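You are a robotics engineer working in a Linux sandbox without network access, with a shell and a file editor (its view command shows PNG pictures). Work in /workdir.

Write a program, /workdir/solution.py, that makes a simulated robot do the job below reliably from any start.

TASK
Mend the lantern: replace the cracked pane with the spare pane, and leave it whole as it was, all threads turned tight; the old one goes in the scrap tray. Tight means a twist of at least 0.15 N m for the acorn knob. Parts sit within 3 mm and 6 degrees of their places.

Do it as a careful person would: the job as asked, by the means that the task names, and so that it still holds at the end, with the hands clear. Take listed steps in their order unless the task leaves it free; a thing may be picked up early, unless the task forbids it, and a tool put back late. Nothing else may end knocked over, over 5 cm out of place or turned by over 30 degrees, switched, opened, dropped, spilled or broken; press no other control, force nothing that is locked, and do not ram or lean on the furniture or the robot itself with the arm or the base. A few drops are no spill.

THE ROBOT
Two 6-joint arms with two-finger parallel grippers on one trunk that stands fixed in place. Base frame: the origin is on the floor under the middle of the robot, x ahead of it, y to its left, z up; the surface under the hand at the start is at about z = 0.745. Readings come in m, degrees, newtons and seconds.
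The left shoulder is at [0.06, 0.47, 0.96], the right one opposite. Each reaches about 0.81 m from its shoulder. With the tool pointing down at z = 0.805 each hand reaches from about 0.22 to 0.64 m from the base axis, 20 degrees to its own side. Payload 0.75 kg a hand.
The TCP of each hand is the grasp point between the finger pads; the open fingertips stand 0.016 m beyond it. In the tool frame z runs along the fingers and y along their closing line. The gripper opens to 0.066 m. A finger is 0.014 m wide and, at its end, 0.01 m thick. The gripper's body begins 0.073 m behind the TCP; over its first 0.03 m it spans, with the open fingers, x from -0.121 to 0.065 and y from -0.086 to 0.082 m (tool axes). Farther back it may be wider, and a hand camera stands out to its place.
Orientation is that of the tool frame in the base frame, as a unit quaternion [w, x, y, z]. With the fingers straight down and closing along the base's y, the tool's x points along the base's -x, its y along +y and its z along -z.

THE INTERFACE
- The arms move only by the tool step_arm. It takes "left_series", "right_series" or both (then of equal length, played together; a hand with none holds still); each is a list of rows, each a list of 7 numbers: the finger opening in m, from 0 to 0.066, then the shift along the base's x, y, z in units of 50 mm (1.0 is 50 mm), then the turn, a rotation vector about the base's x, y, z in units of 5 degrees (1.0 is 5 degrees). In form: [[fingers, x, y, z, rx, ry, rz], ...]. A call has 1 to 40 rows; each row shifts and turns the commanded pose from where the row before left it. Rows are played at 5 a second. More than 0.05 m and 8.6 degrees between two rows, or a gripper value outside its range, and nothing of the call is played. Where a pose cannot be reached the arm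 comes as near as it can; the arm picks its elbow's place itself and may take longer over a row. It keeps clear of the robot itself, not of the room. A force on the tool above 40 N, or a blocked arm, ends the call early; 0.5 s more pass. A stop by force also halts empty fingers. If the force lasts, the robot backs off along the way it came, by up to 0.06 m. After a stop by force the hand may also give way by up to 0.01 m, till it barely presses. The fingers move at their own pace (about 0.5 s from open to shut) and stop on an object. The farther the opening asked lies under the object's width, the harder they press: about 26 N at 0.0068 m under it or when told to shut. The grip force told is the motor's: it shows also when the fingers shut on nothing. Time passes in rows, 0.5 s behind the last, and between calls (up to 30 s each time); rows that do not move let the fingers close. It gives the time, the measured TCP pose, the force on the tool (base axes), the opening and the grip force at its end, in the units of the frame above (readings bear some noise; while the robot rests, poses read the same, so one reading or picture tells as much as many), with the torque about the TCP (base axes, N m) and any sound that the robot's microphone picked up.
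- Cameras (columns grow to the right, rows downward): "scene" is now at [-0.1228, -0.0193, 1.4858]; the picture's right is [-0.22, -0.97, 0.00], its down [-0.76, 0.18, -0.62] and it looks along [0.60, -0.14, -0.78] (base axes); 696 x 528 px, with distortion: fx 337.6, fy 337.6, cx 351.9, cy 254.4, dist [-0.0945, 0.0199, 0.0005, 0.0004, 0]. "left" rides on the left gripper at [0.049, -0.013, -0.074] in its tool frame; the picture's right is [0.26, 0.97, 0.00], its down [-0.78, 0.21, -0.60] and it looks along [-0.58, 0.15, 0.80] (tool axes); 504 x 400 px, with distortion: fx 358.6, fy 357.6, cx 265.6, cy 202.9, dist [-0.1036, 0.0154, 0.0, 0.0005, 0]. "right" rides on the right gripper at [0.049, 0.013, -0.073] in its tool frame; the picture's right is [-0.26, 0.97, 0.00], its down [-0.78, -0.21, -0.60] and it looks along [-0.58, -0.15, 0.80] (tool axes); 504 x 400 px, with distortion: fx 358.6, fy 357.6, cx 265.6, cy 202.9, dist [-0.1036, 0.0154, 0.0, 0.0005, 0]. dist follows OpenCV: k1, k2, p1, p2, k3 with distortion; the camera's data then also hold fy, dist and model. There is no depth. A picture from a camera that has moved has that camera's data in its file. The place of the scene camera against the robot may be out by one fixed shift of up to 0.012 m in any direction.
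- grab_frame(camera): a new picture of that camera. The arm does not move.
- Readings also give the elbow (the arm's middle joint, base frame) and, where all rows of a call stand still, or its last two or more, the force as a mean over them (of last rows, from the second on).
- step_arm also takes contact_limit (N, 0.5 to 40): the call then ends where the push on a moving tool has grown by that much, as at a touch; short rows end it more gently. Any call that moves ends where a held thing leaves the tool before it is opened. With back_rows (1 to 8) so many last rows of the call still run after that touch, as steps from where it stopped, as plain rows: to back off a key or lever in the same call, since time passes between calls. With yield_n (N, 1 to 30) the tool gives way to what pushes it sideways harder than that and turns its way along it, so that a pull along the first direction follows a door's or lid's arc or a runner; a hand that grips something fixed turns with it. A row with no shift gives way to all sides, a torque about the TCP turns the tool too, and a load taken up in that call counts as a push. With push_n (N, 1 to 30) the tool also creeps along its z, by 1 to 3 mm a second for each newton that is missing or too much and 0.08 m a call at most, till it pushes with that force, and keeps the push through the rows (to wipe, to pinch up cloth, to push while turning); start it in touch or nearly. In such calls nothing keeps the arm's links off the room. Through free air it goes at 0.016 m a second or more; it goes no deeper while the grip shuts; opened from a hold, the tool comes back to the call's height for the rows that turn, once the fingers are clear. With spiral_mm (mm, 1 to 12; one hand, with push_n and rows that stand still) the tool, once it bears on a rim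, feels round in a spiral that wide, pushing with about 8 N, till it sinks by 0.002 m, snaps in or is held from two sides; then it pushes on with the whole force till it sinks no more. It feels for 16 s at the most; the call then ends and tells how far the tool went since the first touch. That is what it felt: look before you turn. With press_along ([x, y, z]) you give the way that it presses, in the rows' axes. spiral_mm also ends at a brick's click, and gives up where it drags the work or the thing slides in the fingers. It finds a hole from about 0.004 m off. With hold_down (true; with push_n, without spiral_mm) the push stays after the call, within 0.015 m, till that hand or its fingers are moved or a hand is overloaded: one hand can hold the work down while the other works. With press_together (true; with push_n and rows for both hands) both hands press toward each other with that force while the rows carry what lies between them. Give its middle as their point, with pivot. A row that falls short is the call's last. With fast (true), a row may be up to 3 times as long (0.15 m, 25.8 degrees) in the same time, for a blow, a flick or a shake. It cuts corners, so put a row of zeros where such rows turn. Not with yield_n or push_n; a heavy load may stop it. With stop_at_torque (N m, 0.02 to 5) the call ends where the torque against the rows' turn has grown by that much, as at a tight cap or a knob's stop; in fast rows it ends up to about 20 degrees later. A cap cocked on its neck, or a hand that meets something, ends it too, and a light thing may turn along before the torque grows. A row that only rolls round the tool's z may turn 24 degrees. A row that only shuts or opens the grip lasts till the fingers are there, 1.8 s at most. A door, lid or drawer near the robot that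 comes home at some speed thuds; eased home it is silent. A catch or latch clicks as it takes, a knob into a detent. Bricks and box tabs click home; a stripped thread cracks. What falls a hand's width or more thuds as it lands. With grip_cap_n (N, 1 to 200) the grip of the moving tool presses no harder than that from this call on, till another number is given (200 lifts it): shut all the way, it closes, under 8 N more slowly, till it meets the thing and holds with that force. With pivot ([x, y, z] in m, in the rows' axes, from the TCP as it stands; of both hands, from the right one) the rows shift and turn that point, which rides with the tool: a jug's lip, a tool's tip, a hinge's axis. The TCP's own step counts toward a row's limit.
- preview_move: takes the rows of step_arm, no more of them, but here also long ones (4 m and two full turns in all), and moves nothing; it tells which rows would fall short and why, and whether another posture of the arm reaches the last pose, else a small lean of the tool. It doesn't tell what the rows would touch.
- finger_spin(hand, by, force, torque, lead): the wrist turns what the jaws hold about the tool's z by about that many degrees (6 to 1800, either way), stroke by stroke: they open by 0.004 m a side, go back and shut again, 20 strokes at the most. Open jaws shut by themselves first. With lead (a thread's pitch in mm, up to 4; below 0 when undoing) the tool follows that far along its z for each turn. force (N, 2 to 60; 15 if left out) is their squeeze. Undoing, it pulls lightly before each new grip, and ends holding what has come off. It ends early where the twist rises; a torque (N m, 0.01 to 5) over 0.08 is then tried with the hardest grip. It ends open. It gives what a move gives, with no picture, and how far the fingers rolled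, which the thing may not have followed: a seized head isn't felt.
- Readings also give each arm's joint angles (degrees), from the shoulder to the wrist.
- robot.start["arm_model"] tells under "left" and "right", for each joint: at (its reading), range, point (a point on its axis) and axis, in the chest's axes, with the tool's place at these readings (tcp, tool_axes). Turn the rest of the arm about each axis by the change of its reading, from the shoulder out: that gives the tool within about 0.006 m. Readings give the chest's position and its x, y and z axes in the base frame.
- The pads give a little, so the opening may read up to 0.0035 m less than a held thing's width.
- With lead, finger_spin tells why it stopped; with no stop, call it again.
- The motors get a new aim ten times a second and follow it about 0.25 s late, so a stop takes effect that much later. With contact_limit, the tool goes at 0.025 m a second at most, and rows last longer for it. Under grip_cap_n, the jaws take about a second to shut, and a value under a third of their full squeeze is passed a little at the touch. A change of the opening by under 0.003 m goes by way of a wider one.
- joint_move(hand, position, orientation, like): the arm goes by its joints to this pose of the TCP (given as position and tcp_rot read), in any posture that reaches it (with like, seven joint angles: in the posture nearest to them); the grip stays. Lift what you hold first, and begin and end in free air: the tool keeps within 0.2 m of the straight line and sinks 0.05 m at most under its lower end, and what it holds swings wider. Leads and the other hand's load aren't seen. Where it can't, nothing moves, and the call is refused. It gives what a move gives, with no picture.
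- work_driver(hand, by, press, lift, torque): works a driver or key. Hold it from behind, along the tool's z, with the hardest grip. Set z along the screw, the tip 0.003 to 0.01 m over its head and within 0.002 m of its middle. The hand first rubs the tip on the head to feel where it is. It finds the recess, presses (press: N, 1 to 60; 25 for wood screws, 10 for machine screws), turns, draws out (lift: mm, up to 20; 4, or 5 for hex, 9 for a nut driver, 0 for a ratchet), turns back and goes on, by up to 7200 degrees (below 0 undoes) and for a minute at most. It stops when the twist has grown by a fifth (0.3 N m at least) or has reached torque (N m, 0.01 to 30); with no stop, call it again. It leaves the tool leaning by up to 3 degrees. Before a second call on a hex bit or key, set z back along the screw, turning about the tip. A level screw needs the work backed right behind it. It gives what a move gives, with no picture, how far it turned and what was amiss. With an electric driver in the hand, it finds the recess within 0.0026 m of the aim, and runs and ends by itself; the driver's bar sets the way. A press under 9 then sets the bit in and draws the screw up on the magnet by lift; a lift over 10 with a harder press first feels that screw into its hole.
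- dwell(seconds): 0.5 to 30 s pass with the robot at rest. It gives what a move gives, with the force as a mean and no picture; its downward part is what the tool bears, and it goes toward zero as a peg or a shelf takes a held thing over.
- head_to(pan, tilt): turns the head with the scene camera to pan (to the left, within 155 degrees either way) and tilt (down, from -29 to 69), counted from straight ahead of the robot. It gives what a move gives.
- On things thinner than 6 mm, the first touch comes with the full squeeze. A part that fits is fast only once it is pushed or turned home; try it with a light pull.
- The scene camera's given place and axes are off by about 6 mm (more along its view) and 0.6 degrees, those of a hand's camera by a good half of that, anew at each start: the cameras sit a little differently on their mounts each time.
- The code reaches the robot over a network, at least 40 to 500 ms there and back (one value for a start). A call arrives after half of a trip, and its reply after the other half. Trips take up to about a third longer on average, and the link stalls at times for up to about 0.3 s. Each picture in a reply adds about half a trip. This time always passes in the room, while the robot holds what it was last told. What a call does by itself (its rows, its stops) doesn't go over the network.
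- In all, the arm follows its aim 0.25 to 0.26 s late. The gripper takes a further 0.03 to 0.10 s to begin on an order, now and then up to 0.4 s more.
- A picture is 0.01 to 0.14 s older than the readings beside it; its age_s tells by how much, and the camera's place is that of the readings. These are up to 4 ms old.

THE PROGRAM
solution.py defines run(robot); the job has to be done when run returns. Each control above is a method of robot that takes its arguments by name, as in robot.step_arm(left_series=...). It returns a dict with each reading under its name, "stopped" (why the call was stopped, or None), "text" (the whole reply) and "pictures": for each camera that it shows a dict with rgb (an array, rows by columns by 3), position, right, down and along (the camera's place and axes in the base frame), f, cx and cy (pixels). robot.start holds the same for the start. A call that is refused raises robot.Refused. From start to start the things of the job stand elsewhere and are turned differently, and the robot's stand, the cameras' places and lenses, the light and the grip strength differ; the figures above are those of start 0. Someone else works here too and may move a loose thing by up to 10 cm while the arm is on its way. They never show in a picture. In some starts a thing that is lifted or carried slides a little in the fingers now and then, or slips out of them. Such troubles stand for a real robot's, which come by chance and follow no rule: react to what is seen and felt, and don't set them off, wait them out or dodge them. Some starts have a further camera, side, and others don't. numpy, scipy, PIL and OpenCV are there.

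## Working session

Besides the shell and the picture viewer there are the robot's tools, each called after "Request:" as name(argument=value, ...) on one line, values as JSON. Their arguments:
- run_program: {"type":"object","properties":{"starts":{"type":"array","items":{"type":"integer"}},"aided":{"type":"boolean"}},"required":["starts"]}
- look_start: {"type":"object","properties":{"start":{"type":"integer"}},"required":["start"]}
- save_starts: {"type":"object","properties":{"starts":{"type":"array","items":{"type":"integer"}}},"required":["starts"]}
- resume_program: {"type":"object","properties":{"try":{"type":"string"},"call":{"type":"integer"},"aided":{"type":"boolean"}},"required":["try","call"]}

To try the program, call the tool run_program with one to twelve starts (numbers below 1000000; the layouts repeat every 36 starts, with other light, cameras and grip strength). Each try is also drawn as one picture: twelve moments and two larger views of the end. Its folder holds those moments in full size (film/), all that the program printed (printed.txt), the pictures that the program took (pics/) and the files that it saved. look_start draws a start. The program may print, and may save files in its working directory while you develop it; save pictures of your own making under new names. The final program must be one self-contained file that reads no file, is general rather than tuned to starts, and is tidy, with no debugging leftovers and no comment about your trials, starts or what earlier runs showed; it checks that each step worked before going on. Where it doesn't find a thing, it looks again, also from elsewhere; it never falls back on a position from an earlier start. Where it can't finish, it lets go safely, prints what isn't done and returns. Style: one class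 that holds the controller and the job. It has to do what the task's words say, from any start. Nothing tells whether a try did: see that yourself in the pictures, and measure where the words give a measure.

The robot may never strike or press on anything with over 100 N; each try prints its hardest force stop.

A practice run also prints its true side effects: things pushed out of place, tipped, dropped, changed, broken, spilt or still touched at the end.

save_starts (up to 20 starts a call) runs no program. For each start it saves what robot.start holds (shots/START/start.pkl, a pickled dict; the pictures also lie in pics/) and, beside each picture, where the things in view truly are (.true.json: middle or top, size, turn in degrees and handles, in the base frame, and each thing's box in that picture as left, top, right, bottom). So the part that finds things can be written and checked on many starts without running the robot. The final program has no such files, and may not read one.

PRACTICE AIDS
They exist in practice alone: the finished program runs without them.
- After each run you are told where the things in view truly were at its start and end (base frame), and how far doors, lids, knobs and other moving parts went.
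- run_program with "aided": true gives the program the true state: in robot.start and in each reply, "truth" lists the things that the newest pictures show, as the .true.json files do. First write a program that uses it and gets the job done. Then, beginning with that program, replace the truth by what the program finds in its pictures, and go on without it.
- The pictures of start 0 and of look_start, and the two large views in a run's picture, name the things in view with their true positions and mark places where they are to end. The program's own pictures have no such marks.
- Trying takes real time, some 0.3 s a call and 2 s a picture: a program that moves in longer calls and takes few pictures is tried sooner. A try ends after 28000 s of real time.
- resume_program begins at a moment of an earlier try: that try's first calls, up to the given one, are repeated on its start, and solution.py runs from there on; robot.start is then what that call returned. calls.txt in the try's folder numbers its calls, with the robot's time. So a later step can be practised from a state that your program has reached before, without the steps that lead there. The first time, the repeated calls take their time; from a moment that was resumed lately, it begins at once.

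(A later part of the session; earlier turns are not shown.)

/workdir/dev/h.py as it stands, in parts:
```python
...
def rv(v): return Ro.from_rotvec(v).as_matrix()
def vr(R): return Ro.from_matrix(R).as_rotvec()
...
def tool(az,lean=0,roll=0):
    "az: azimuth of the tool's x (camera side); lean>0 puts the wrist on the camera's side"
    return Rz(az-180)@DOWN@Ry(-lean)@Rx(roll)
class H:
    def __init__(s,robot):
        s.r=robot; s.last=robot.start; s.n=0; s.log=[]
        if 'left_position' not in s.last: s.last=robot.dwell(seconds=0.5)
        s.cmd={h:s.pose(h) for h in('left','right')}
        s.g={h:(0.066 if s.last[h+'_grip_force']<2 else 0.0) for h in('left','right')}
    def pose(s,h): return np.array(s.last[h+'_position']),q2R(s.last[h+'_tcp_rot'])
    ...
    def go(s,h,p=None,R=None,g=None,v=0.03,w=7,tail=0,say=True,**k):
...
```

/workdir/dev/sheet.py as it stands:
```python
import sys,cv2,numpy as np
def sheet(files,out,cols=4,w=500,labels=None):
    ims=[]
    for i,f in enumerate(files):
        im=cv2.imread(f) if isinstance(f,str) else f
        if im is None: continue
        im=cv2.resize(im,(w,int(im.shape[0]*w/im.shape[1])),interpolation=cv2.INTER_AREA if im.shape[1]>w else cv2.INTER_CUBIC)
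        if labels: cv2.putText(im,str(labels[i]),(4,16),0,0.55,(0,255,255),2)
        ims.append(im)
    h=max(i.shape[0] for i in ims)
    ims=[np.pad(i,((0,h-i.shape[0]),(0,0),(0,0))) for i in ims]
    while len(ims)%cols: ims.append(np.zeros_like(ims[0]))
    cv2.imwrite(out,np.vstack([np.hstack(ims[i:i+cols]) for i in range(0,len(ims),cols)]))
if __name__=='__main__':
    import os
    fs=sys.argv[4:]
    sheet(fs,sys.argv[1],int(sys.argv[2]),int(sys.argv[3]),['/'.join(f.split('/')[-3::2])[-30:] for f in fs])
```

View /workdir/dev/a.png

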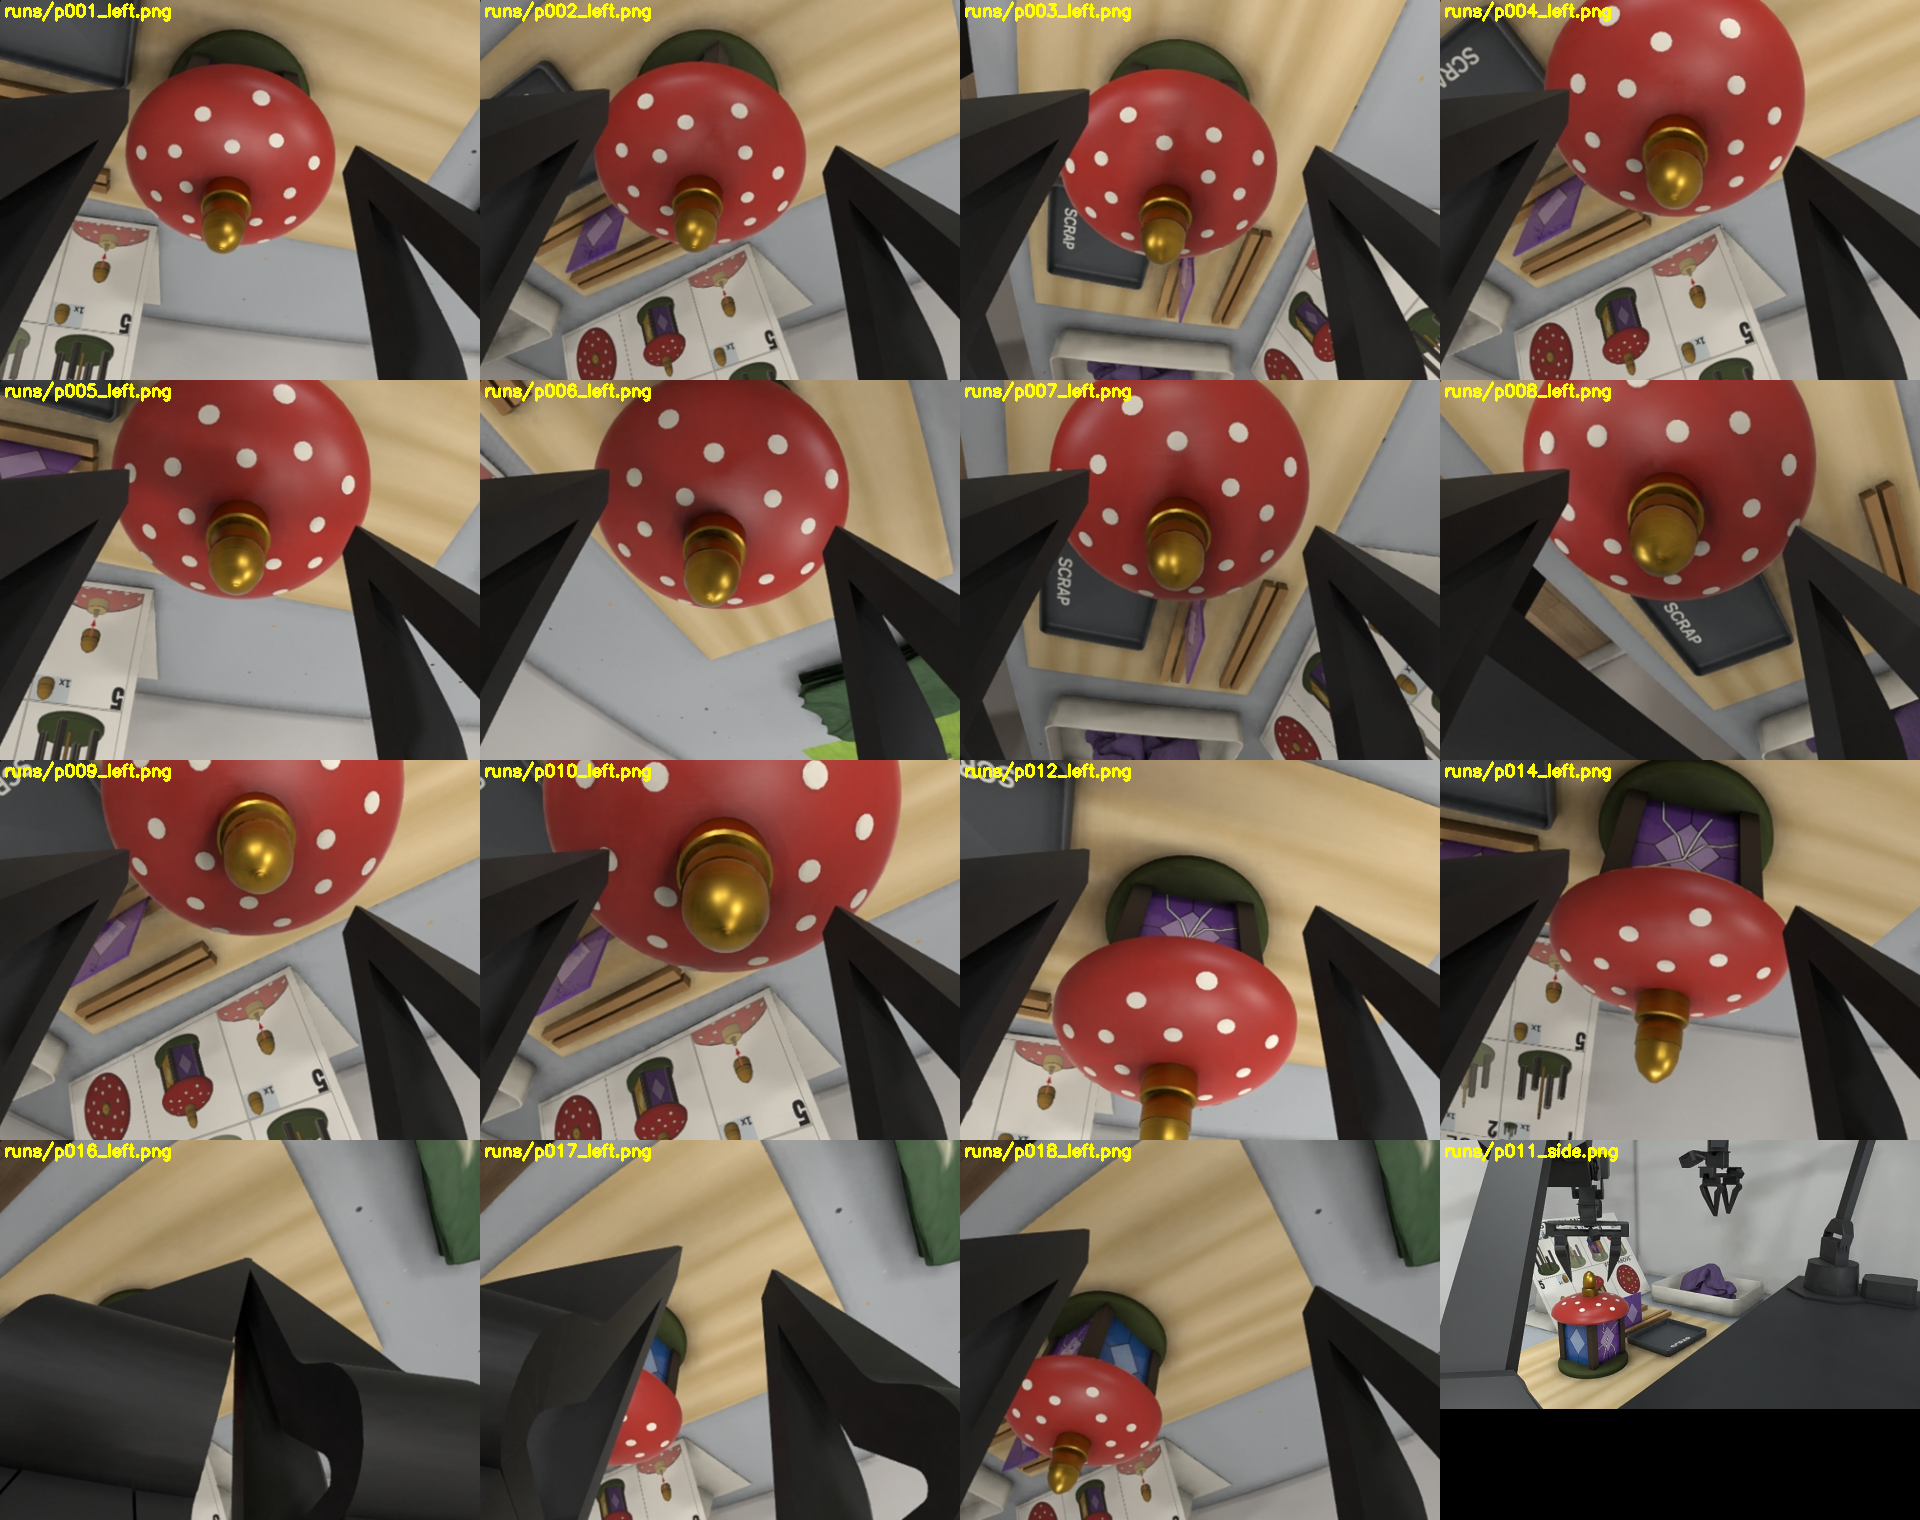

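```bash
cd /workdir; cat > dev/v.py <<'E'
import pickle,glob,numpy as np,cv2,sys
from h import *
def load(f): return pickle.load(open(f,'rb'))
def K(P): return np.array([[P['f'],0,P['cx']],[0,P.get('fy',P['f']),P['cy']],[0,0,1.]])
def camR(P):
    M=np.array([P['right'],P['down'],P['along']],float).T
    u,_,vt=np.linalg.svd(M); return u@vt
def proj(P,X,R=None,p=None):
    R=camR(P) if R is None else R; p=np.array(P['position']) if p is None else p
    c=(np.atleast_2d(X)-p)@R; x=c[:,0]/c[:,2]; y=c[:,1]/c[:,2]
    k1,k2,p1,p2,k3=P.get('dist',np.zeros(5)); r=x*x+y*y; f=1+k1*r+k2*r*r+k3*r**3
    return np.c_[P['f']*(x*f+2*p1*x*y+p2*(r+2*x*x))+P['cx'],P.get('fy',P['f'])*(y*f+p1*(r+2*y*y)+2*p2*x*y)+P['cy']]
def rays(P,uv):
    n=cv2.undistortPointsIter(np.array(uv,float).reshape(-1,1,2),K(P),np.array(P.get('dist',np.zeros(5)),float),None,None,(3,30,1e-9)).reshape(-1,2) if hasattr(cv2,'undistortPointsIter') else cv2.undistortPoints(np.array(uv,float).reshape(-1,1,2),K(P),np.array(P['dist'],float)).reshape(-1,2)
    return np.c_[n,np.ones(len(n))]
def redmask(rgb):
    f=cv2.GaussianBlur(rgb,(0,0),0.8).astype(float)+3
    return (f[...,0]>1.7*f[...,1])&(f[...,0]>1.6*f[...,2])&(f[...,0]>45)&(f[...,1]<1.35*f[...,2]+4)
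def dots(rgb):
    red=redmask(rgb).astype(np.uint8)
    n,lab,st,ce=cv2.connectedComponentsWithStats(1-red,connectivity=4)
    out=[];g=rgb[...,1].astype(float)
    for i in range(1,n):
        x,y,w,h,a=st[i]
        if a<6 or a>1500 or x==0 or y==0 or x+w==rgb.shape[1] or y+h==rgb.shape[0]: continue
        m=lab==i; md=cv2.dilate(m.astype(np.uint8),np.ones((3,3)))>0; ring=(cv2.dilate(m.astype(np.uint8),np.ones((7,7)))>0)&~md
        hi=np.percentile(g[m],80); lo=np.median(g[ring])
        if hi<1.8*lo or np.median(rgb[...,2][m])<0.6*np.median(rgb[...,0][m]): continue
        wgt=np.clip((g-lo)/(hi-lo)*1.6-0.3,0,1)*md
        yy,xx=np.nonzero(md); ww=wgt[md]
        out.append([(xx*ww).sum()/ww.sum(),(yy*ww).sum()/ww.sum(),ww.sum()])
    return np.array(out)
E
cat > dev/ba0.py <<'E'
from v import *
import matplotlib
E
cd dev; python3 -c "import matplotlib" ; python3 -c "import cv2,scipy,numpy;print(cv2.__version__,scipy.__version__,numpy.__version__)"
cat > ba0.py <<'E'
from v import *
L=np.array([0.412,0.039,0])
im=np.full((900,900,3),255,np.uint8)
for k,f in enumerate(sorted(glob.glob('../runs/005_start1/p0*_left.pkl'))[:10]):
    P=load(f); d=dots(P['rgb']); r=rays(P,d[:,:2])@camR(P).T; p=np.array(P['position'])
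    z=np.full(len(d),0.888)
    for it in range(20):
        X=p+r*((z-p[2])/r[:,2])[:,None]; rr=np.linalg.norm(X[:,:2]-L[:2],axis=1)
        z=0.5*z+0.5*(0.864+0.035*np.sqrt(np.clip(1-(rr/0.075)**2,0,1)))
    print(k,len(d))
    for x in X-L: cv2.putText(im,str(k),(int(450+x[0]*5000),int(450-x[1]*5000)),0,0.5,[int(c) for c in np.random.RandomState(k).randint(0,200,3)],2)
cv2.imwrite('a.png',im)
E
python3 ba0.py
```

```text
4.12.0 1.16.1 2.3.5
0 13
1 24
2 19
3 31
4 11
5 13
6 19
7 9
8 27
9 20Traceback (most recent call last):
  File "<string>", line 1, in <module>
    import matplotlib
ModuleNotFoundError: No module named 'matplotlib'
```

View /workdir/dev/a.png

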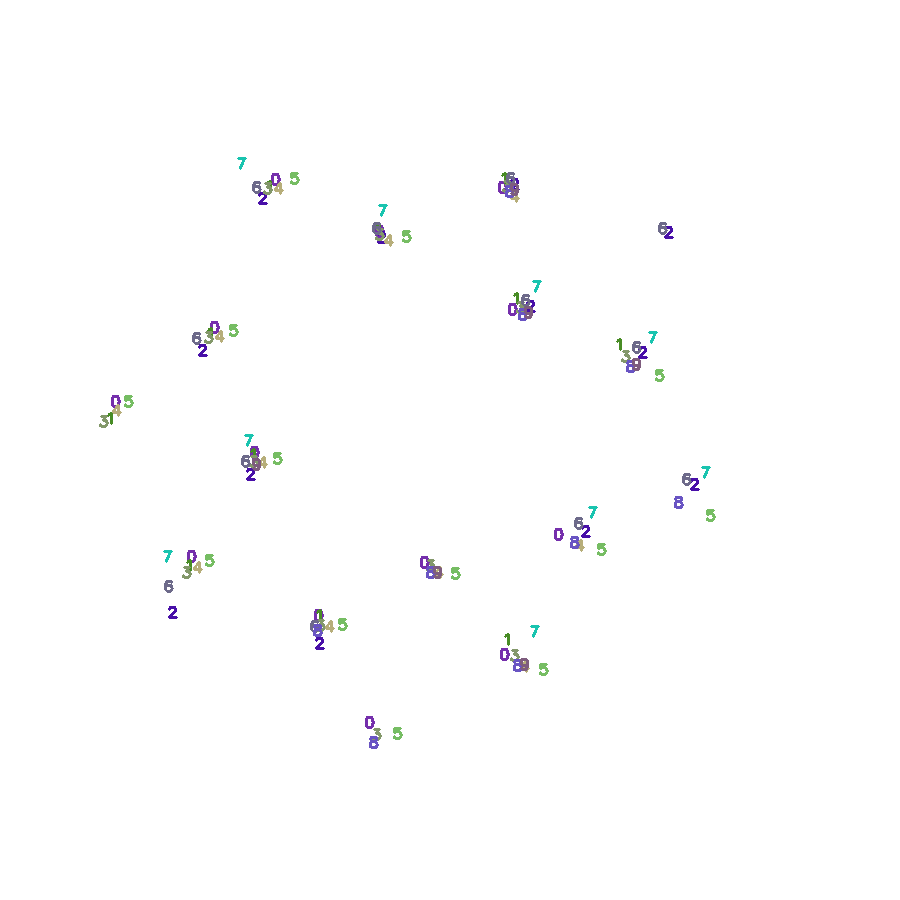

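```bash
cd /workdir/dev; cat > ba1.py <<'E'
from v import *
from scipy.optimize import least_squares
L=np.array([0.412,0.039,0])
px=np.array([(268,182),(382,228),(510,182),(666,226),(524,304),(636,350),(692,485),(582,532),(520,655),(432,565),(376,730),(322,622),(190,566),(255,457),(113,405),(210,333)])
D=np.c_[(px[:,0]-450)/5000,(450-px[:,1])/5000]; D-=np.array([-0.004,0.002])*0
dz=lambda r:0.864+0.035*np.sqrt(np.clip(1-(r/0.075)**2,0,1))
X0=np.c_[D+L[:2],dz(np.linalg.norm(D,axis=1))]
obs=[];Ps=[]
for f in sorted(glob.glob('../runs/005_start1/p0*_left.pkl'))[:12]:
    P=load(f); d=dots(P['rgb']); u=proj(P,X0)
    dd=np.linalg.norm(d[:,None,:2]-u[None],axis=2)
    o=[(j,d[dd[:,j].argmin(),:2]) for j in range(16) if dd[:,j].min()<20 and dd[dd[:,j].argmin()].argmin()==j]
    Ps.append(P);obs.append(o);print(len(o),end=' ')
def res(x,w=1):
    X=x[:48].reshape(16,3);r=[]
    for k,P in enumerate(Ps):
        c=x[48+6*k:54+6*k]; R=rv(c[:3])@camR(P); p=P['position']+c[3:]
        j=[o[0] for o in obs[k]]; r.append((proj(P,X[j],R,p)-np.array([o[1] for o in obs[k]])).ravel())
        r.append(np.r_[c[:3]/0.05,c[3:]/0.005]*0.1*w)
    return np.concatenate(r)
x=np.r_[X0.ravel(),np.zeros(6*len(Ps))]
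x=least_squares(res,x,loss='soft_l1',f_scale=0.3,x_scale=0.001).x
print('rms',np.median(abs(res(x))),np.sort(abs(res(x)))[-8:])
X=x[:48].reshape(16,3)
# golden-angle fit
def model(q):
    k=np.arange(16); return q
c=X[:,:2]-L[:2]; r=np.linalg.norm(c,axis=1); o=np.argsort(r)
for j in o: print(j,X[j]-L,round(r[j],4),round(np.degrees(np.arctan2(c[j,1],c[j,0])),1))
for k in range(len(Ps)): print(k,np.degrees(x[48+6*k:51+6*k]),x[51+6*k:54+6*k]*1e3)
pickle.dump((X,obs,x),open('ba1.pkl','wb'))
E
python3 ba1.py
```

```text
13 11 12 13 11 13 12 9 9 6 9 9 rms 0.02095845441488109 [0.0867 0.0929 0.094  0.097  0.0978 0.1062 0.1199 0.122 ]
9 [-0.0004 -0.0229  0.8946] 0.0229 -91.0
7 [ 0.0299 -0.0173  0.8913] 0.0345 -30.1
4 [0.0184 0.0292 0.8928] 0.0346 57.8
13 [-0.037  -0.0007  0.8938] 0.037 -178.9
11 [-0.0233 -0.0337  0.8915] 0.041 -124.6
5 [0.0417 0.0188 0.8886] 0.0458 24.2
1 [-0.0114  0.0443  0.8914] 0.0458 104.4
8 [ 0.0179 -0.0422  0.8879] 0.0458 -66.9
15 [-0.0461  0.0241  0.8902] 0.052 152.3
6 [ 0.0531 -0.0096  0.884 ] 0.054 -10.3
12 [-0.0503 -0.0217  0.888 ] 0.0548 -156.7
2 [0.0152 0.0541 0.8867] 0.0562 74.3
10 [-0.0119 -0.0557  0.884 ] 0.057 -102.1
0 [-0.0345  0.0535  0.8851] 0.0636 122.8
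3 [0.0469 0.0433 0.8809] 0.0639 42.7
14 [-0.0667  0.009   0.8826] 0.0673 172.4
0 [ 0.0465 -0.4128  0.2308] [0.7807 0.0772 1.236 ]
1 [ 0.4938 -0.7082  0.016 ] [ 0.8331 -0.099   0.6046]
2 [ 0.6741 -0.9629  0.1347] [ 0.1276  0.0806 -0.9808]
3 [ 0.4948 -0.7264  0.1885] [ 1.4329  0.6701 -0.6663]
4 [ 0.3101 -0.5091  0.302 ] [ 0.0503  1.5533 -0.5644]
5 [-0.1469 -0.3263  0.6372] [-1.6504  1.8544 -0.2331]
6 [ 0.5765 -1.07    0.2863] [ 0.9408 -0.8954 -1.1341]
7 [ 0.2207 -1.1428  0.4762] [-0.9019 -2.7347 -0.9223]
8 [ 0.4243 -0.744   0.509 ] [ 1.9094  1.4383 -1.4737]
9 [ 0.5573 -0.7481  0.2846] [ 1.1462  1.3405 -1.8899]
10 [-0.2027 -0.3602 -0.284 ] [-1.8526 -0.9564  1.8492]
11 [ 0.0589 -0.1399 -0.7402] [-2.8631 -2.3709  4.3335]
```

```bash
cd /workdir/dev; cat > ba2.py <<'E'
from v import *
from scipy.optimize import least_squares
X,obs,x=load('ba1.pkl'); X=X-[0.412,0.039,0.88]
def tr(q): return (X-[q[2],q[3],0])@rv([q[0],q[1],0])
def res(q):
    Y=tr(q); r=np.hypot(Y[:,0],Y[:,1]); return (Y[:,2]-(q[4]+q[5]*r**2+q[6]*r**4))*1e3
o=least_squares(res,[0,0,0,0,0.015,-3,0],x_scale=[.01,.01,.001,.001,.001,1,100]);print(o.x,abs(o.fun).max())
Y=tr(o.x); r=np.hypot(Y[:,0],Y[:,1]); a=np.degrees(np.arctan2(Y[:,1],Y[:,0]))
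k=np.argsort(r)
for i,j in enumerate(k): print(j,round(r[j]*1e3,2),round(a[j],1),round((a[j]-a[k[i-1]])%360,1),round(Y[j,2]*1e3,2))
E
python3 ba2.py
```

```text
[  -0.006     0.0397   -0.0008    0.0044    0.0163   -2.4257 -289.5625] 0.1027546005919042
9 27.39 -90.4 93.6 14.41
4 31.04 53.0 143.4 13.73
13 37.1 -172.0 135.0 12.31
7 37.18 -35.8 136.2 12.34
1 41.41 105.5 141.3 11.25
5 44.51 18.8 273.3 10.32
11 44.55 -121.0 220.1 10.32
15 49.74 156.6 277.7 8.52
8 50.08 -68.4 134.9 8.37
2 52.16 72.5 140.9 7.61
6 55.48 -14.7 272.9 6.03
12 56.25 -152.4 222.3 5.82
0 59.65 124.6 277.0 4.06
10 61.16 -100.6 134.8 3.23
3 61.51 39.3 139.9 2.98
14 66.11 176.0 136.7 0.06
```

```bash
cd /workdir/dev; cat > ba2.py <<'E'
from v import *
from scipy.optimize import least_squares
X,obs,x=load('ba1.pkl'); X=(X-[0.412,0.039,0.88])[[9,4,13,7,1,11,5,15,8,2,12,6,0,10,3,14]]
k=np.arange(16)
def tr(q): return (X-[q[2],q[3],0])@rv([q[0],q[1],0])
def res(q):
    Y=tr(q); r=np.hypot(Y[:,0],Y[:,1]); a=np.arctan2(Y[:,1],Y[:,0])
    return np.r_[(Y[:,2]-(q[4]+q[5]*r**2+q[6]*r**4))*1e3*0.3,((a-q[7]-k*q[8]+np.pi)%(2*np.pi)-np.pi)*r*1e3]
o=least_squares(res,[0,0.04,0,0.004,0.015,-3,0,-1.55,2.4],x_scale=[.01,.01,.001,.001,.001,1,100,.01,.001]);print(o.x,o.fun.round(2),np.degrees(o.x[7:]))
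Y=tr(o.x); r=np.hypot(Y[:,0],Y[:,1]); a=np.degrees(np.arctan2(Y[:,1],Y[:,0]))
for j in k: print(j,round(r[j]*1e3,2),round(a[j],1),round(Y[j,2]*1e3,2),round(r[j]**2*1e6))
E
python3 ba2.py
```

```text
[  -0.0051    0.0268   -0.0023    0.0043    0.0163   -2.3778 -301.0094   -1.515     2.4001] [ 0.04 -0.01 -0.01 -0.03 -0.01  0.   -0.03  0.   -0.    0.01  0.02 -0.    0.01  0.03  0.03 -0.06 -0.01 -0.01  0.03  0.03 -0.02  0.01 -0.02  0.01  0.   -0.01
  0.02 -0.03 -0.02 -0.05  0.08 -0.01] [-86.8026 137.5129]
0 27.36 -86.8 14.47 748
1 32.15 50.7 13.5 1033
2 35.42 -171.7 12.83 1255
3 38.51 -34.2 12.02 1483
4 41.07 103.2 11.39 1687
5 43.66 -119.2 10.69 1906
6 46.1 18.2 9.81 2125
7 48.27 155.8 9.13 2330
8 50.63 -66.7 8.22 2563
9 52.73 70.8 7.4 2781
10 54.8 -151.7 6.53 3003
11 57.0 -14.2 5.39 3249
12 58.83 123.3 4.49 3460
13 60.83 -99.2 3.48 3700
14 62.76 38.5 2.37 3939
15 64.6 175.9 0.95 4173
```

```bash
cd /workdir; cat >> dev/h.py <<'E'

class Kin:
    def __init__(s,start,h):
        m=start['arm_model'][h]; i=[0,1,3,4,5,6]; c=np.array(start['chest position'])
        s.at=np.radians(m['at'])[i]; s.pt=np.array(m['point'])[i]+c; s.ax=np.array(m['axis'])[i]; s.ax/=np.linalg.norm(s.ax,axis=1)[:,None]
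        s.p=np.array(m['tcp'])+c; u,_,vt=np.linalg.svd(np.array(m['tool_axes']).T); s.R=u@vt; s.rng=np.radians(m['range'])[i]
    def fk(s,q,jac=False):
        R=np.eye(3);t=np.zeros(3);A=[];B=[]
        for a,p,d in zip(s.ax,s.pt,q-s.at):
            A.append(R@a);B.append(R@p+t); Q=rv(a*d); t=t+R@(p-Q@p); R=R@Q
        p=R@s.p+t
        if jac: return p,R@s.R,np.array([np.r_[np.cross(a,p-b),a] for a,b in zip(A,B)]).T
        return p,R@s.R
    def ik(s,p,R,q):
        q=np.array(q,float)
        for i in range(60):
            p1,R1,J=s.fk(q,True); e=np.r_[p-p1,vr(R@R1.T)]
            if np.linalg.norm(e)<1e-7: break
            d=np.linalg.solve(J.T@J+1e-6*np.eye(6),J.T@e); q+=d*min(1,0.3/abs(d).max())
        return q
def qread(r,h): return np.radians(r[h+'_joint angles'])[[0,1,3,4,5,6]]
E
cat > solution.py <<'E'
import sys; sys.path.insert(0,'/workdir/dev')
from h import *
def run(robot):
    s=H(robot); log=[]
    s.go('right',[0.3,-0.35,1.05])
    for h,p,az in [('left',[0.42,0.07,1.0],135),('left',[0.3,0.25,0.9],135),('right',[0.42,-0.13,0.95],225)]:
        k=Kin(robot.start,h)
        if h=='right': s.go('left',[0.3,0.35,1.05])
        s.go(h,p,tool(az),tail=2)
        q0=k.ik(*s.cmd[h],qread(s.last,h))
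        for a in [0,.25,.5,.75,1,1.25,1.5,1.25,1,.75,.5,.25,0,-.25,-.5,-.75,-1,-1.25,-1.5,-1.25,-1,-.75,-.5,-.25,0,.25,.5,.5,.5,.5]:
            q=q0+np.radians(a)*np.array([.6,1,1,1.5,1.5,1.5])
            s.go(h,*k.fk(q),say=False)
            qm=k.ik(*s.pose(h),q)
            print(h,a,'meas',np.degrees(qm-q0).round(2),'e',np.degrees(qm-q).round(2),'q',np.degrees(qread(s.last,h)-q0).round(1))
E
```

```text
(no output)
```

Request:
run_program(starts=[1,2])

```text
start 1: the program ran to its end; ended at 92 s after 95 calls; force stops 0; side effects: none; picture: runs/006_start1/film.png
truly, at the start (base frame, m): lantern frame middle [0.412, 0.039, 0.838], turned -89.0 degrees; spare pane middle [0.451, -0.131, 0.8], turned -92.0 degrees; blue pane middle [0.411, 0.078, 0.814], turned -179.0 degrees; toadstool roof middle [0.412, 0.039, 0.887], turned -89.0 degrees; acorn knob middle [0.412, 0.039, 0.928], turned -89.0 degrees; cracked pane middle [0.373, 0.038, 0.814], turned -89.0 degrees; scrap tray top [0.347, -0.134, 0.758], turned -95.0 degrees; scrap tray middle [0.347, -0.134, 0.763], turned -95.0 degrees; lantern project board middle [0.418, -0.015, 0.756], turned -92.0 degrees
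truly, at the end (base frame, m): lantern frame middle [0.412, 0.039, 0.838], turned -89.0 degrees; spare pane middle [0.451, -0.131, 0.8], turned -92.0 degrees; yellow pane middle [0.412, 0.0, 0.814], turned 1.0 degrees; blue pane middle [0.411, 0.078, 0.814], turned -179.0 degrees; toadstool roof middle [0.412, 0.039, 0.887], turned -89.0 degrees; acorn knob middle [0.412, 0.039, 0.928], turned -89.0 degrees; cracked pane middle [0.373, 0.038, 0.814], turned -89.0 degrees; scrap tray top [0.347, -0.134, 0.758], turned -95.0 degrees; scrap tray middle [0.347, -0.134, 0.763], turned -95.0 degrees; lantern project board middle [0.418, -0.015, 0.756], turned -92.0 degrees; folded green t-shirt middle [0.407, 0.455, 0.776], turned -89.0 degrees; lantern leaflet middle [0.715, -0.235, 0.878], turned -87.0 degrees; folded green t-shirt middle [0.417, 0.459, 0.755], turned -91.0 degrees; purple t-shirt middle [0.431, -0.488, 0.783]; laundry tray middle [0.427, -0.48, 0.772], turned -90.0 degrees
4 0.5 ] e [-0.24  0.38  0.24  0.98  0.79 -0.25] q [0.  0.8 0.8 1.8 1.5 0.4]
right 0.25 meas [-0.18  0.82  0.82  1.39  0.66  0.3 ] e [-0.33  0.57  0.57  1.01  0.29 -0.07] q [-0.2  0.8  0.8  1.4  0.7  0.2]
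right 0 meas [-0.23  0.84  0.72  0.92  0.54 -0.3 ] e [-0.23  0.84  0.72  0.92  0.54 -0.3 ] q [-0.3  0.8  0.8  1.   0.5 -0.3]
right -0.25 meas [-0.43  0.77  0.42  0.82  0.33 -0.48] e [-0.28  1.02  0.67  1.2   0.71 -0.1 ] q [-0.5  0.8  0.4  0.9  0.3 -0.4]
right -0.5 meas [-0.68  0.79 -0.3   0.31  0.01 -1.12] e [-0.38  1.29  0.2   1.06  0.76 -0.37] q [-0.7  0.8 -0.2  0.3 -0.  -1.1]
right -0.75 meas [-0.8   0.5  -0.39  0.21 -0.55 -1.74] e [-0.35  1.25  0.36  1.33  0.58 -0.61] q [-0.9  0.5 -0.4  0.2 -0.4 -1.7]
right -1 meas [-0.99  0.23 -0.51 -0.28 -0.84 -2.  ] e [-0.39  1.23  0.49  1.22  0.66 -0.5 ] q [-1.   0.2 -0.4 -0.3 -0.8 -1.9]
right -1.25 meas [-1.21 -0.23 -0.5  -0.46 -1.3  -2.56] e [-0.46  1.02  0.75  1.41  0.58 -0.68] q [-1.2 -0.2 -0.5 -0.5 -1.3 -2.5]
right -1.5 meas [-1.3  -0.22 -1.4  -0.91 -1.34 -2.58] e [-0.4   1.28  0.1   1.34  0.91 -0.33] q [-1.3 -0.2 -1.4 -0.9 -1.4 -2.5]
right -1.25 meas [-1.29 -0.32 -1.24 -0.94 -1.51 -2.57] e [-0.54  0.93  0.01  0.93  0.36 -0.69] q [-1.3 -0.3 -1.3 -0.9 -1.4 -2.5]
right -1 meas [-1.3  -0.31 -0.55 -0.62 -1.6  -2.26] e [-0.7   0.69  0.45  0.88 -0.1  -0.76] q [-1.3 -0.3 -0.6 -0.6 -1.5 -2.2]
right -0.75 meas [-1.18 -0.35 -0.55 -0.25 -0.83 -2.05] e [-0.73  0.4   0.2   0.88  0.29 -0.92] q [-1.2 -0.3 -0.6 -0.2 -0.8 -2.1]
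right -0.5 meas [-0.85 -0.36 -0.48  0.11 -0.9  -1.41] e [-0.55  0.14  0.02  0.86 -0.15 -0.66] q [-0.9 -0.3 -0.5  0.1 -0.8 -1.4]
right -0.25 meas [-0.62 -0.34 -0.03  0.42 -0.15 -0.82] e [-0.47 -0.09  0.22  0.8   0.22 -0.44] q [-0.7 -0.3 -0.   0.4 -0.1 -0.8]
right 0 meas [-0.56 -0.22 -0.11  0.99  0.33 -0.62] e [-0.56 -0.22 -0.11  0.99  0.33 -0.62] q [-0.6 -0.3  0.1  1.   0.2 -0.6]
right 0.25 meas [-0.5  -0.32  0.34  1.19  0.52 -0.22] e [-0.65 -0.57  0.09  0.82  0.15 -0.6 ] q [-0.5 -0.3  0.3  1.2  0.6 -0.1]
right 0.5 meas [-0.35 -0.11  0.8   1.52  0.7  -0.02] e [-0.65 -0.61  0.3   0.77 -0.05 -0.77] q [-0.4 -0.1  0.8  1.5  0.7 -0. ]
right 0.5 meas [-0.32 -0.06  0.79  1.56  0.77  0.  ] e [-0.62 -0.56  0.29  0.81  0.02 -0.75] q [-0.4 -0.   0.8  1.5  0.8 -0. ]
right 0.5 meas [-0.31 -0.07  0.84  1.56  0.73  0.01] e [-0.61 -0.57  0.34  0.81 -0.02 -0.74] q [-0.4 -0.   0.8  1.5  0.8 -0. ]
right 0.5 meas [-0.31 -0.11  0.95  1.56  0.66  0.01] e [-0.61 -0.61  0.45  0.81 -0.09 -0.74] q [-0.4 -0.   0.8  1.5  0.8 -0. ]

start 2: the program ran to its end; ended at 95 s after 95 calls; force stops 0; side effects: none; picture: runs/006_start2/film.png
truly, at the start (base frame, m): lantern frame middle [0.434, 0.081, 0.838], turned -97.0 degrees; spare pane middle [0.44, -0.192, 0.8], turned -94.0 degrees; blue pane middle [0.438, 0.12, 0.814], turned 173.0 degrees; toadstool roof middle [0.434, 0.081, 0.887], turned -97.0 degrees; acorn knob middle [0.434, 0.081, 0.928], turned -97.0 degrees; cracked pane middle [0.395, 0.086, 0.814], turned -97.0 degrees; scrap tray top [0.346, -0.202, 0.758], turned -91.0 degrees; folded green t-shirt middle [0.407, 0.355, 0.776], turned -89.0 degrees; folded green t-shirt middle [0.417, 0.36, 0.755], turned -91.0 degrees; scrap tray middle [0.346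, -0.202, 0.763], turned -91.0 degrees; lantern project board middle [0.411, -0.075, 0.756], turned -94.0 degrees
truly, at the end (base frame, m): lantern frame middle [0.434, 0.081, 0.838], turned -97.0 degrees; spare pane middle [0.44, -0.192, 0.8], turned -94.0 degrees; yellow pane middle [0.429, 0.042, 0.814], turned -7.0 degrees; blue pane middle [0.438, 0.12, 0.814], turned 173.0 degrees; toadstool roof middle [0.434, 0.081, 0.887], turned -97.0 degrees; acorn knob middle [0.434, 0.081, 0.928], turned -97.0 degrees; cracked pane middle [0.395, 0.086, 0.814], turned -97.0 degrees; scrap tray top [0.346, -0.202, 0.758], turned -91.0 degrees; lantern project board middle [0.411, -0.075, 0.756], turned -94.0 degrees; scrap tray middle [0.346, -0.202, 0.763], turned -91.0 degrees; folded green t-shirt middle [0.407, 0.355, 0.776], turned -89.0 degrees; folded green t-shirt middle [0.417, 0.36, 0.755], turned -91.0 degrees; lantern leaflet middle [0.717, -0.278, 0.878], turned -93.0 degrees; half moon middle [0.372, 0.553, 0.751], turned -65.0 degrees; sign letter i middle [0.462, 0.58, 0.751], turned -55.0 degrees
9 0.65] e [-0.05  0.47  0.44  0.96  0.74 -0.1 ] q [0.2 1.  0.9 1.8 1.6 0.6]
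right 0.25 meas [-0.14  0.98  0.88  1.53  1.12  0.32] e [-0.29  0.73  0.63  1.15  0.74 -0.05] q [-0.2  1.   0.8  1.6  1.1  0.3]
right 0 meas [-0.21  0.92  0.89  1.12  0.46 -0.2 ] e [-0.21  0.92  0.89  1.12  0.46 -0.2 ] q [-0.2  1.   0.8  1.1  0.5 -0.1]
right -0.25 meas [-0.27  0.86  0.57  0.65  0.29 -0.66] e [-0.12  1.11  0.82  1.02  0.66 -0.28] q [-0.3  0.9  0.4  0.6  0.4 -0.7]
right -0.5 meas [-0.63  0.56  0.26  0.5  -0.15 -0.99] e [-0.33  1.06  0.76  1.25  0.6  -0.24] q [-0.6  0.6  0.2  0.4 -0.1 -0.9]
right -0.75 meas [-0.72  0.46 -0.23 -0.   -0.23 -1.52] e [-0.27  1.21  0.52  1.12  0.9  -0.39] q [-0.7  0.5 -0.3 -0.  -0.2 -1.5]
right -1 meas [-0.86  0.37 -0.81 -0.42 -0.39 -2.1 ] e [-0.26  1.37  0.19  1.08  1.11 -0.6 ] q [-0.9  0.3 -0.8 -0.4 -0.4 -2.1]
right -1.25 meas [-1.01  0.18 -1.25 -0.87 -0.68 -2.05] e [-0.26  1.43 -0.    1.    1.19 -0.17] q [-1.   0.2 -1.4 -0.9 -0.6 -2.1]
right -1.5 meas [-1.34 -0.06 -1.5  -1.   -1.01 -2.86] e [-0.44  1.44  0.    1.25  1.24 -0.61] q [-1.4 -0.  -1.5 -1.  -1.1 -2.8]
right -1.25 meas [-1.31 -0.04 -1.68 -0.94 -0.99 -2.48] e [-0.56  1.21 -0.43  0.93  0.88 -0.61] q [-1.4 -0.1 -1.7 -1.  -1.1 -2.5]
right -1 meas [-1.22 -0.09 -1.2  -0.47 -1.09 -2.31] e [-0.62  0.91 -0.2   1.03  0.41 -0.81] q [-1.3 -0.1 -1.3 -0.4 -1.  -2.3]
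right -0.75 meas [-1.08 -0.01 -1.27 -0.14 -0.49 -1.75] e [-0.63  0.74 -0.52  0.98  0.64 -0.63] q [-1.1 -0.1 -1.2 -0.1 -0.6 -1.7]
right -0.5 meas [-0.68 -0.07 -0.92  0.04 -0.25 -1.38] e [-0.38  0.43 -0.42  0.79  0.5  -0.63] q [-0.7 -0.1 -0.9 -0.  -0.3 -1.4]
right -0.25 meas [-0.72 -0.18 -0.2   0.53 -0.18 -1.08] e [-0.57  0.07  0.05  0.91  0.19 -0.71] q [-0.7 -0.1 -0.4  0.5  0.  -1. ]
right 0 meas [-0.53 -0.15  0.06  0.99  0.09 -0.59] e [-0.53 -0.15  0.06  0.99  0.09 -0.59] q [-0.6 -0.1 -0.1  1.   0.2 -0.5]
right 0.25 meas [-0.22 -0.    0.15  0.99  0.83 -0.28] e [-0.37 -0.25 -0.1   0.61  0.46 -0.65] q [-0.3 -0.1  0.2  1.   0.7 -0.2]
right 0.5 meas [-0.18 -0.1   0.79  1.57  0.8   0.18] e [-0.48 -0.6   0.29  0.82  0.05 -0.57] q [-0.3 -0.1  0.7  1.6  0.8  0.2]
right 0.5 meas [-0.23 -0.07  0.8   1.71  0.83  0.12] e [-0.53 -0.57  0.3   0.96  0.08 -0.63] q [-0.2 -0.1  0.8  1.6  0.8  0.2]
right 0.5 meas [-0.23 -0.01  0.75  1.75  0.93  0.11] e [-0.53 -0.51  0.25  1.    0.18 -0.64] q [-0.2 -0.1  0.8  1.7  0.8  0.2]
right 0.5 meas [-0.22 -0.05  0.87  1.76  0.85  0.12] e [-0.52 -0.55  0.37  1.01  0.1  -0.63] q [-0.2 -0.1  0.8  1.7  0.8  0.2]
```

```bash
cd /workdir; grep "^left" runs/006_start1/printed.txt | sed 's/ q .*//' | head -60 | cut -c6-
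```

```text
0 meas [-0.45  1.45 -2.29  0.98  1.53  0.19] e [-0.45  1.45 -2.29  0.98  1.53  0.19]
0.25 meas [-0.42  1.33 -1.63  1.29  1.35  0.27] e [-0.57  1.08 -1.88  0.91  0.97 -0.11]
0.5 meas [-0.16  1.31 -0.53  1.74  1.45  0.6 ] e [-0.46  0.81 -1.03  0.99  0.7  -0.15]
0.75 meas [ 0.04  1.33 -0.51  1.85  1.87  0.83] e [-0.41  0.58 -1.26  0.73  0.74 -0.29]
1 meas [ 0.26  1.65 -0.02  2.17  2.44  1.11] e [-0.34  0.65 -1.02  0.67  0.94 -0.39]
1.25 meas [0.33 1.64 0.17 2.51 2.6  1.82] e [-0.42  0.39 -1.08  0.63  0.72 -0.06]
1.5 meas [0.42 1.78 0.21 3.15 2.87 2.03] e [-0.48  0.28 -1.29  0.9   0.62 -0.22]
1.25 meas [0.46 2.01 0.24 3.05 2.92 2.04] e [-0.29  0.76 -1.01  1.17  1.04  0.17]
1 meas [ 0.26  2.11 -0.2   2.8   2.88  1.3 ] e [-0.34  1.11 -1.2   1.3   1.38 -0.2 ]
0.75 meas [0.23 1.89 0.06 2.21 1.96 1.07] e [-0.22  1.14 -0.69  1.09  0.83 -0.05]
0.5 meas [ 0.17  2.07 -0.28  1.64  1.76  0.91] e [-0.13  1.57 -0.78  0.89  1.01  0.16]
0.25 meas [-0.04  2.1  -0.29  1.63  1.24  0.69] e [-0.19  1.85 -0.54  1.25  0.86  0.32]
0 meas [-0.18  1.98 -1.18  1.21  1.17 -0.03] e [-0.18  1.98 -1.18  1.21  1.17 -0.03]
-0.25 meas [-0.34  2.02 -1.34  0.85  0.83 -0.36] e [-0.19  2.27 -1.09  1.22  1.2   0.01]
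-0.5 meas [-0.43  1.49 -1.08  0.25  0.11 -0.56] e [-0.13  1.99 -0.58  1.    0.86  0.19]
-0.75 meas [-0.57  1.59 -2.28 -0.09  0.24 -0.87] e [-0.12  2.34 -1.53  1.03  1.36  0.26]
-1 meas [-0.71  1.49 -2.76 -0.47 -0.03 -1.59] e [-0.11  2.49 -1.76  1.03  1.47 -0.09]
-1.25 meas [-0.92  0.84 -2.34 -0.68 -0.84 -1.84] e [-0.17  2.09 -1.09  1.19  1.04  0.03]
-1.5 meas [-1.16  0.66 -2.16 -0.91 -1.36 -2.23] e [-0.26  2.16 -0.66  1.34  0.89  0.02]
-1.25 meas [-1.11  0.45 -1.95 -0.8  -1.42 -2.16] e [-0.36  1.7  -0.7   1.07  0.46 -0.29]
-1 meas [-1.1  -0.02 -0.18 -0.59 -1.68 -2.1 ] e [-0.5   0.98  0.82  0.91 -0.18 -0.6 ]
-0.75 meas [-0.82 -0.08 -0.37 -0.47 -0.85 -1.34] e [-0.37  0.67  0.38  0.65  0.27 -0.22]
-0.5 meas [-0.65 -0.   -0.87 -0.07 -0.11 -0.95] e [-0.35  0.5  -0.37  0.68  0.64 -0.2 ]
-0.25 meas [-0.61 -0.08 -0.46  0.43  0.09 -0.82] e [-0.46  0.17 -0.21  0.81  0.46 -0.44]
0 meas [-0.46  0.13 -0.25  0.62  0.34 -0.11] e [-0.46  0.13 -0.25  0.62  0.34 -0.11]
0.25 meas [-0.41  0.9  -0.87  1.22  1.43  0.01] e [-0.56  0.65 -1.12  0.85  1.06 -0.36]
0.5 meas [-0.21  0.86 -0.63  1.48  1.49  0.15] e [-0.51  0.36 -1.13  0.73  0.74 -0.6 ]
0.5 meas [-0.21  1.1  -0.86  1.48  1.74  0.16] e [-0.51  0.6  -1.36  0.73  0.99 -0.59]
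0.5 meas [-0.21  1.08 -0.79  1.48  1.69  0.15] e [-0.51  0.58 -1.29  0.73  0.94 -0.6 ]
0.5 meas [-0.26  1.11 -0.82  1.63  1.73  0.14] e [-0.56  0.61 -1.32  0.88  0.98 -0.61]
0 meas [-0.69  0.01 -0.6   1.44  1.73 -1.35] e [-0.69  0.01 -0.6   1.44  1.73 -1.35]
0.25 meas [-0.68  0.03 -0.35  1.58  1.79 -1.05] e [-0.83 -0.22 -0.6   1.2   1.41 -1.42]
0.5 meas [-0.57 -0.07  0.26  1.9   1.66 -0.59] e [-0.87 -0.57 -0.24  1.15  0.91 -1.34]
0.75 meas [-0.32 -0.01  0.38  2.1   2.27 -0.09] e [-0.77 -0.76 -0.37  0.97  1.15 -1.21]
1 meas [ 0.04 -0.    0.73  2.24  2.47  0.67] e [-0.56 -1.   -0.27  0.74  0.97 -0.83]
1.25 meas [0.09 0.35 1.   2.67 2.82 0.86] e [-0.66 -0.9  -0.25  0.8   0.94 -1.02]
1.5 meas [0.29 0.43 1.43 2.83 2.86 1.44] e [-0.61 -1.07 -0.07  0.58  0.61 -0.81]
1.25 meas [0.23 0.58 1.42 2.88 2.96 0.73] e [-0.52 -0.67  0.17  1.01  1.08 -1.15]
1 meas [0.08 0.53 1.38 2.73 2.72 0.55] e [-0.52 -0.47  0.38  1.23  1.22 -0.95]
0.75 meas [-0.05  0.56  1.16  2.52  2.5   0.17] e [-0.5  -0.19  0.41  1.39  1.37 -0.96]
0.5 meas [-0.24  0.56  0.96  2.21  2.07 -0.49] e [-0.54  0.06  0.46  1.46  1.32 -1.24]
0.25 meas [-0.29  0.3   0.76  1.55  1.63 -0.66] e [-0.44  0.05  0.51  1.17  1.26 -1.03]
0 meas [-0.38  0.31  0.15  1.26  1.23 -1.11] e [-0.38  0.31  0.15  1.26  1.23 -1.11]
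-0.25 meas [-0.57  0.25 -0.13  0.94  0.82 -1.49] e [-0.42  0.5   0.12  1.32  1.19 -1.12]
-0.5 meas [-0.94 -0.22 -0.32  0.51  0.4  -2.11] e [-0.64  0.28  0.18  1.26  1.15 -1.36]
-0.75 meas [-0.98 -0.59 -0.25  0.21 -0.06 -2.4 ] e [-0.53  0.16  0.5   1.34  1.06 -1.27]
-1 meas [-1.2  -0.64 -0.82 -0.07 -0.21 -2.94] e [-0.6   0.36  0.18  1.43  1.29 -1.44]
-1.25 meas [-1.26 -0.99 -0.87 -0.35 -0.58 -3.25] e [-0.51  0.26  0.38  1.52  1.3  -1.38]
-1.5 meas [-1.43 -1.19 -1.23 -0.7  -0.99 -3.61] e [-0.53  0.31  0.27  1.55  1.26 -1.36]
-1.25 meas [-1.38 -1.25 -1.26 -0.53 -1.2  -3.43] e [-0.63  0.   -0.01  1.34  0.68 -1.56]
-1 meas [-1.4  -1.3  -1.24 -0.08 -0.69 -3.28] e [-0.8  -0.3  -0.24  1.42  0.81 -1.78]
-0.75 meas [-1.26 -1.26 -0.93 -0.11 -0.32 -2.51] e [-0.81 -0.51 -0.18  1.01  0.81 -1.38]
-0.5 meas [-1.07 -1.2  -0.95  0.17  0.41 -2.06] e [-0.77 -0.7  -0.45  0.92  1.16 -1.31]
-0.25 meas [-0.95 -1.18 -0.41  0.62  0.32 -1.7 ] e [-0.8  -0.93 -0.16  1.    0.7  -1.33]
0 meas [-0.68 -1.   -0.18  0.84  0.81 -1.14] e [-0.68 -1.   -0.18  0.84  0.81 -1.14]
0.25 meas [-0.66 -0.65 -0.15  1.23  1.4  -0.85] e [-0.81 -0.9  -0.4   0.86  1.03 -1.22]
0.5 meas [-0.44 -0.4   0.32  1.77  1.61 -0.4 ] e [-0.74 -0.9  -0.18  1.02  0.86 -1.15]
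0.5 meas [-0.43 -0.45  0.41  1.77  1.57 -0.39] e [-0.73 -0.95 -0.09  1.02  0.82 -1.14]
0.5 meas [-0.46 -0.39  0.38  1.81  1.65 -0.44] e [-0.76 -0.89 -0.12  1.06  0.9  -1.19]
0.5 meas [-0.46 -0.41  0.42  1.81  1.63 -0.44] e [-0.76 -0.91 -0.08  1.06  0.88 -1.19]
```

```bash
cd /workdir/dev; cat > t1.py <<'E'
from v import *
from sheet import sheet
ims=[]
for s in range(12):
    d=load(f'../shots/{s}/start.pkl'); P=d['pictures']['left']
    R=q2R(d['left_tcp_rot']);p=np.array(d['left_position'])
    print(s,(P['position']-p)@R,(R.T@camR(P))[:,2],P['f'],P['cx'],P['cy'],d['left_grip_width'])
    im=cv2.resize((255*(P['rgb']/255.)**0.6).astype(np.uint8)[60:230,90:420,::-1],None,fx=2,fy=2,interpolation=cv2.INTER_CUBIC).copy()
    w=d['left_grip_width']/2
    for u in proj(P,p+np.array([[x,y,0.016] for x in(-.007,.007) for y in(-w,w,-w-.01,w+.01)])@R.T): cv2.circle(im,tuple(np.round((u-[90,60])*2+.5).astype(int).tolist()),2,(0,0,255),-1)
    ims.append(im)
sheet(ims,'a.png',3,660)
E
python3 t1.py
```

```text
0 [ 0.0489 -0.013  -0.0724] [-0.5769  0.1543  0.8021] 358.6 265.6 202.9 0.066
1 [ 0.0481 -0.0128 -0.0727] [-0.577   0.1521  0.8025] 358.6 265.6 202.9 0.0658
2 [ 0.0488 -0.0128 -0.0727] [-0.578   0.153   0.8016] 358.6 265.6 202.9 0.066
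3 [ 0.0484 -0.0129 -0.0727] [-0.5772  0.1517  0.8024] 358.6 265.6 202.9 0.0662
4 [ 0.0488 -0.0129 -0.0726] [-0.5776  0.1523  0.802 ] 358.6 265.6 202.9 0.0662
5 [ 0.048  -0.0129 -0.0726] [-0.5743  0.1533  0.8042] 358.6 265.6 202.9 0.0661
6 [ 0.0491 -0.0127 -0.0727] [-0.5787  0.153   0.8011] 358.6 265.6 202.9 0.0659
7 [ 0.0485 -0.0126 -0.0726] [-0.5758  0.1523  0.8033] 358.6 265.6 202.9 0.0661
8 [ 0.0483 -0.0131 -0.0728] [-0.5763  0.1536  0.8027] 358.6 265.6 202.9 0.0661
9 [ 0.0484 -0.0127 -0.0727] [-0.5769  0.155   0.802 ] 358.6 265.6 202.9 0.066
10 [ 0.0484 -0.0127 -0.0729] [-0.5754  0.1531  0.8034] 358.6 265.6 202.9 0.066
11 [ 0.0483 -0.0129 -0.0724] [-0.5767  0.1533  0.8024] 358.6 265.6 202.9 0.066
```

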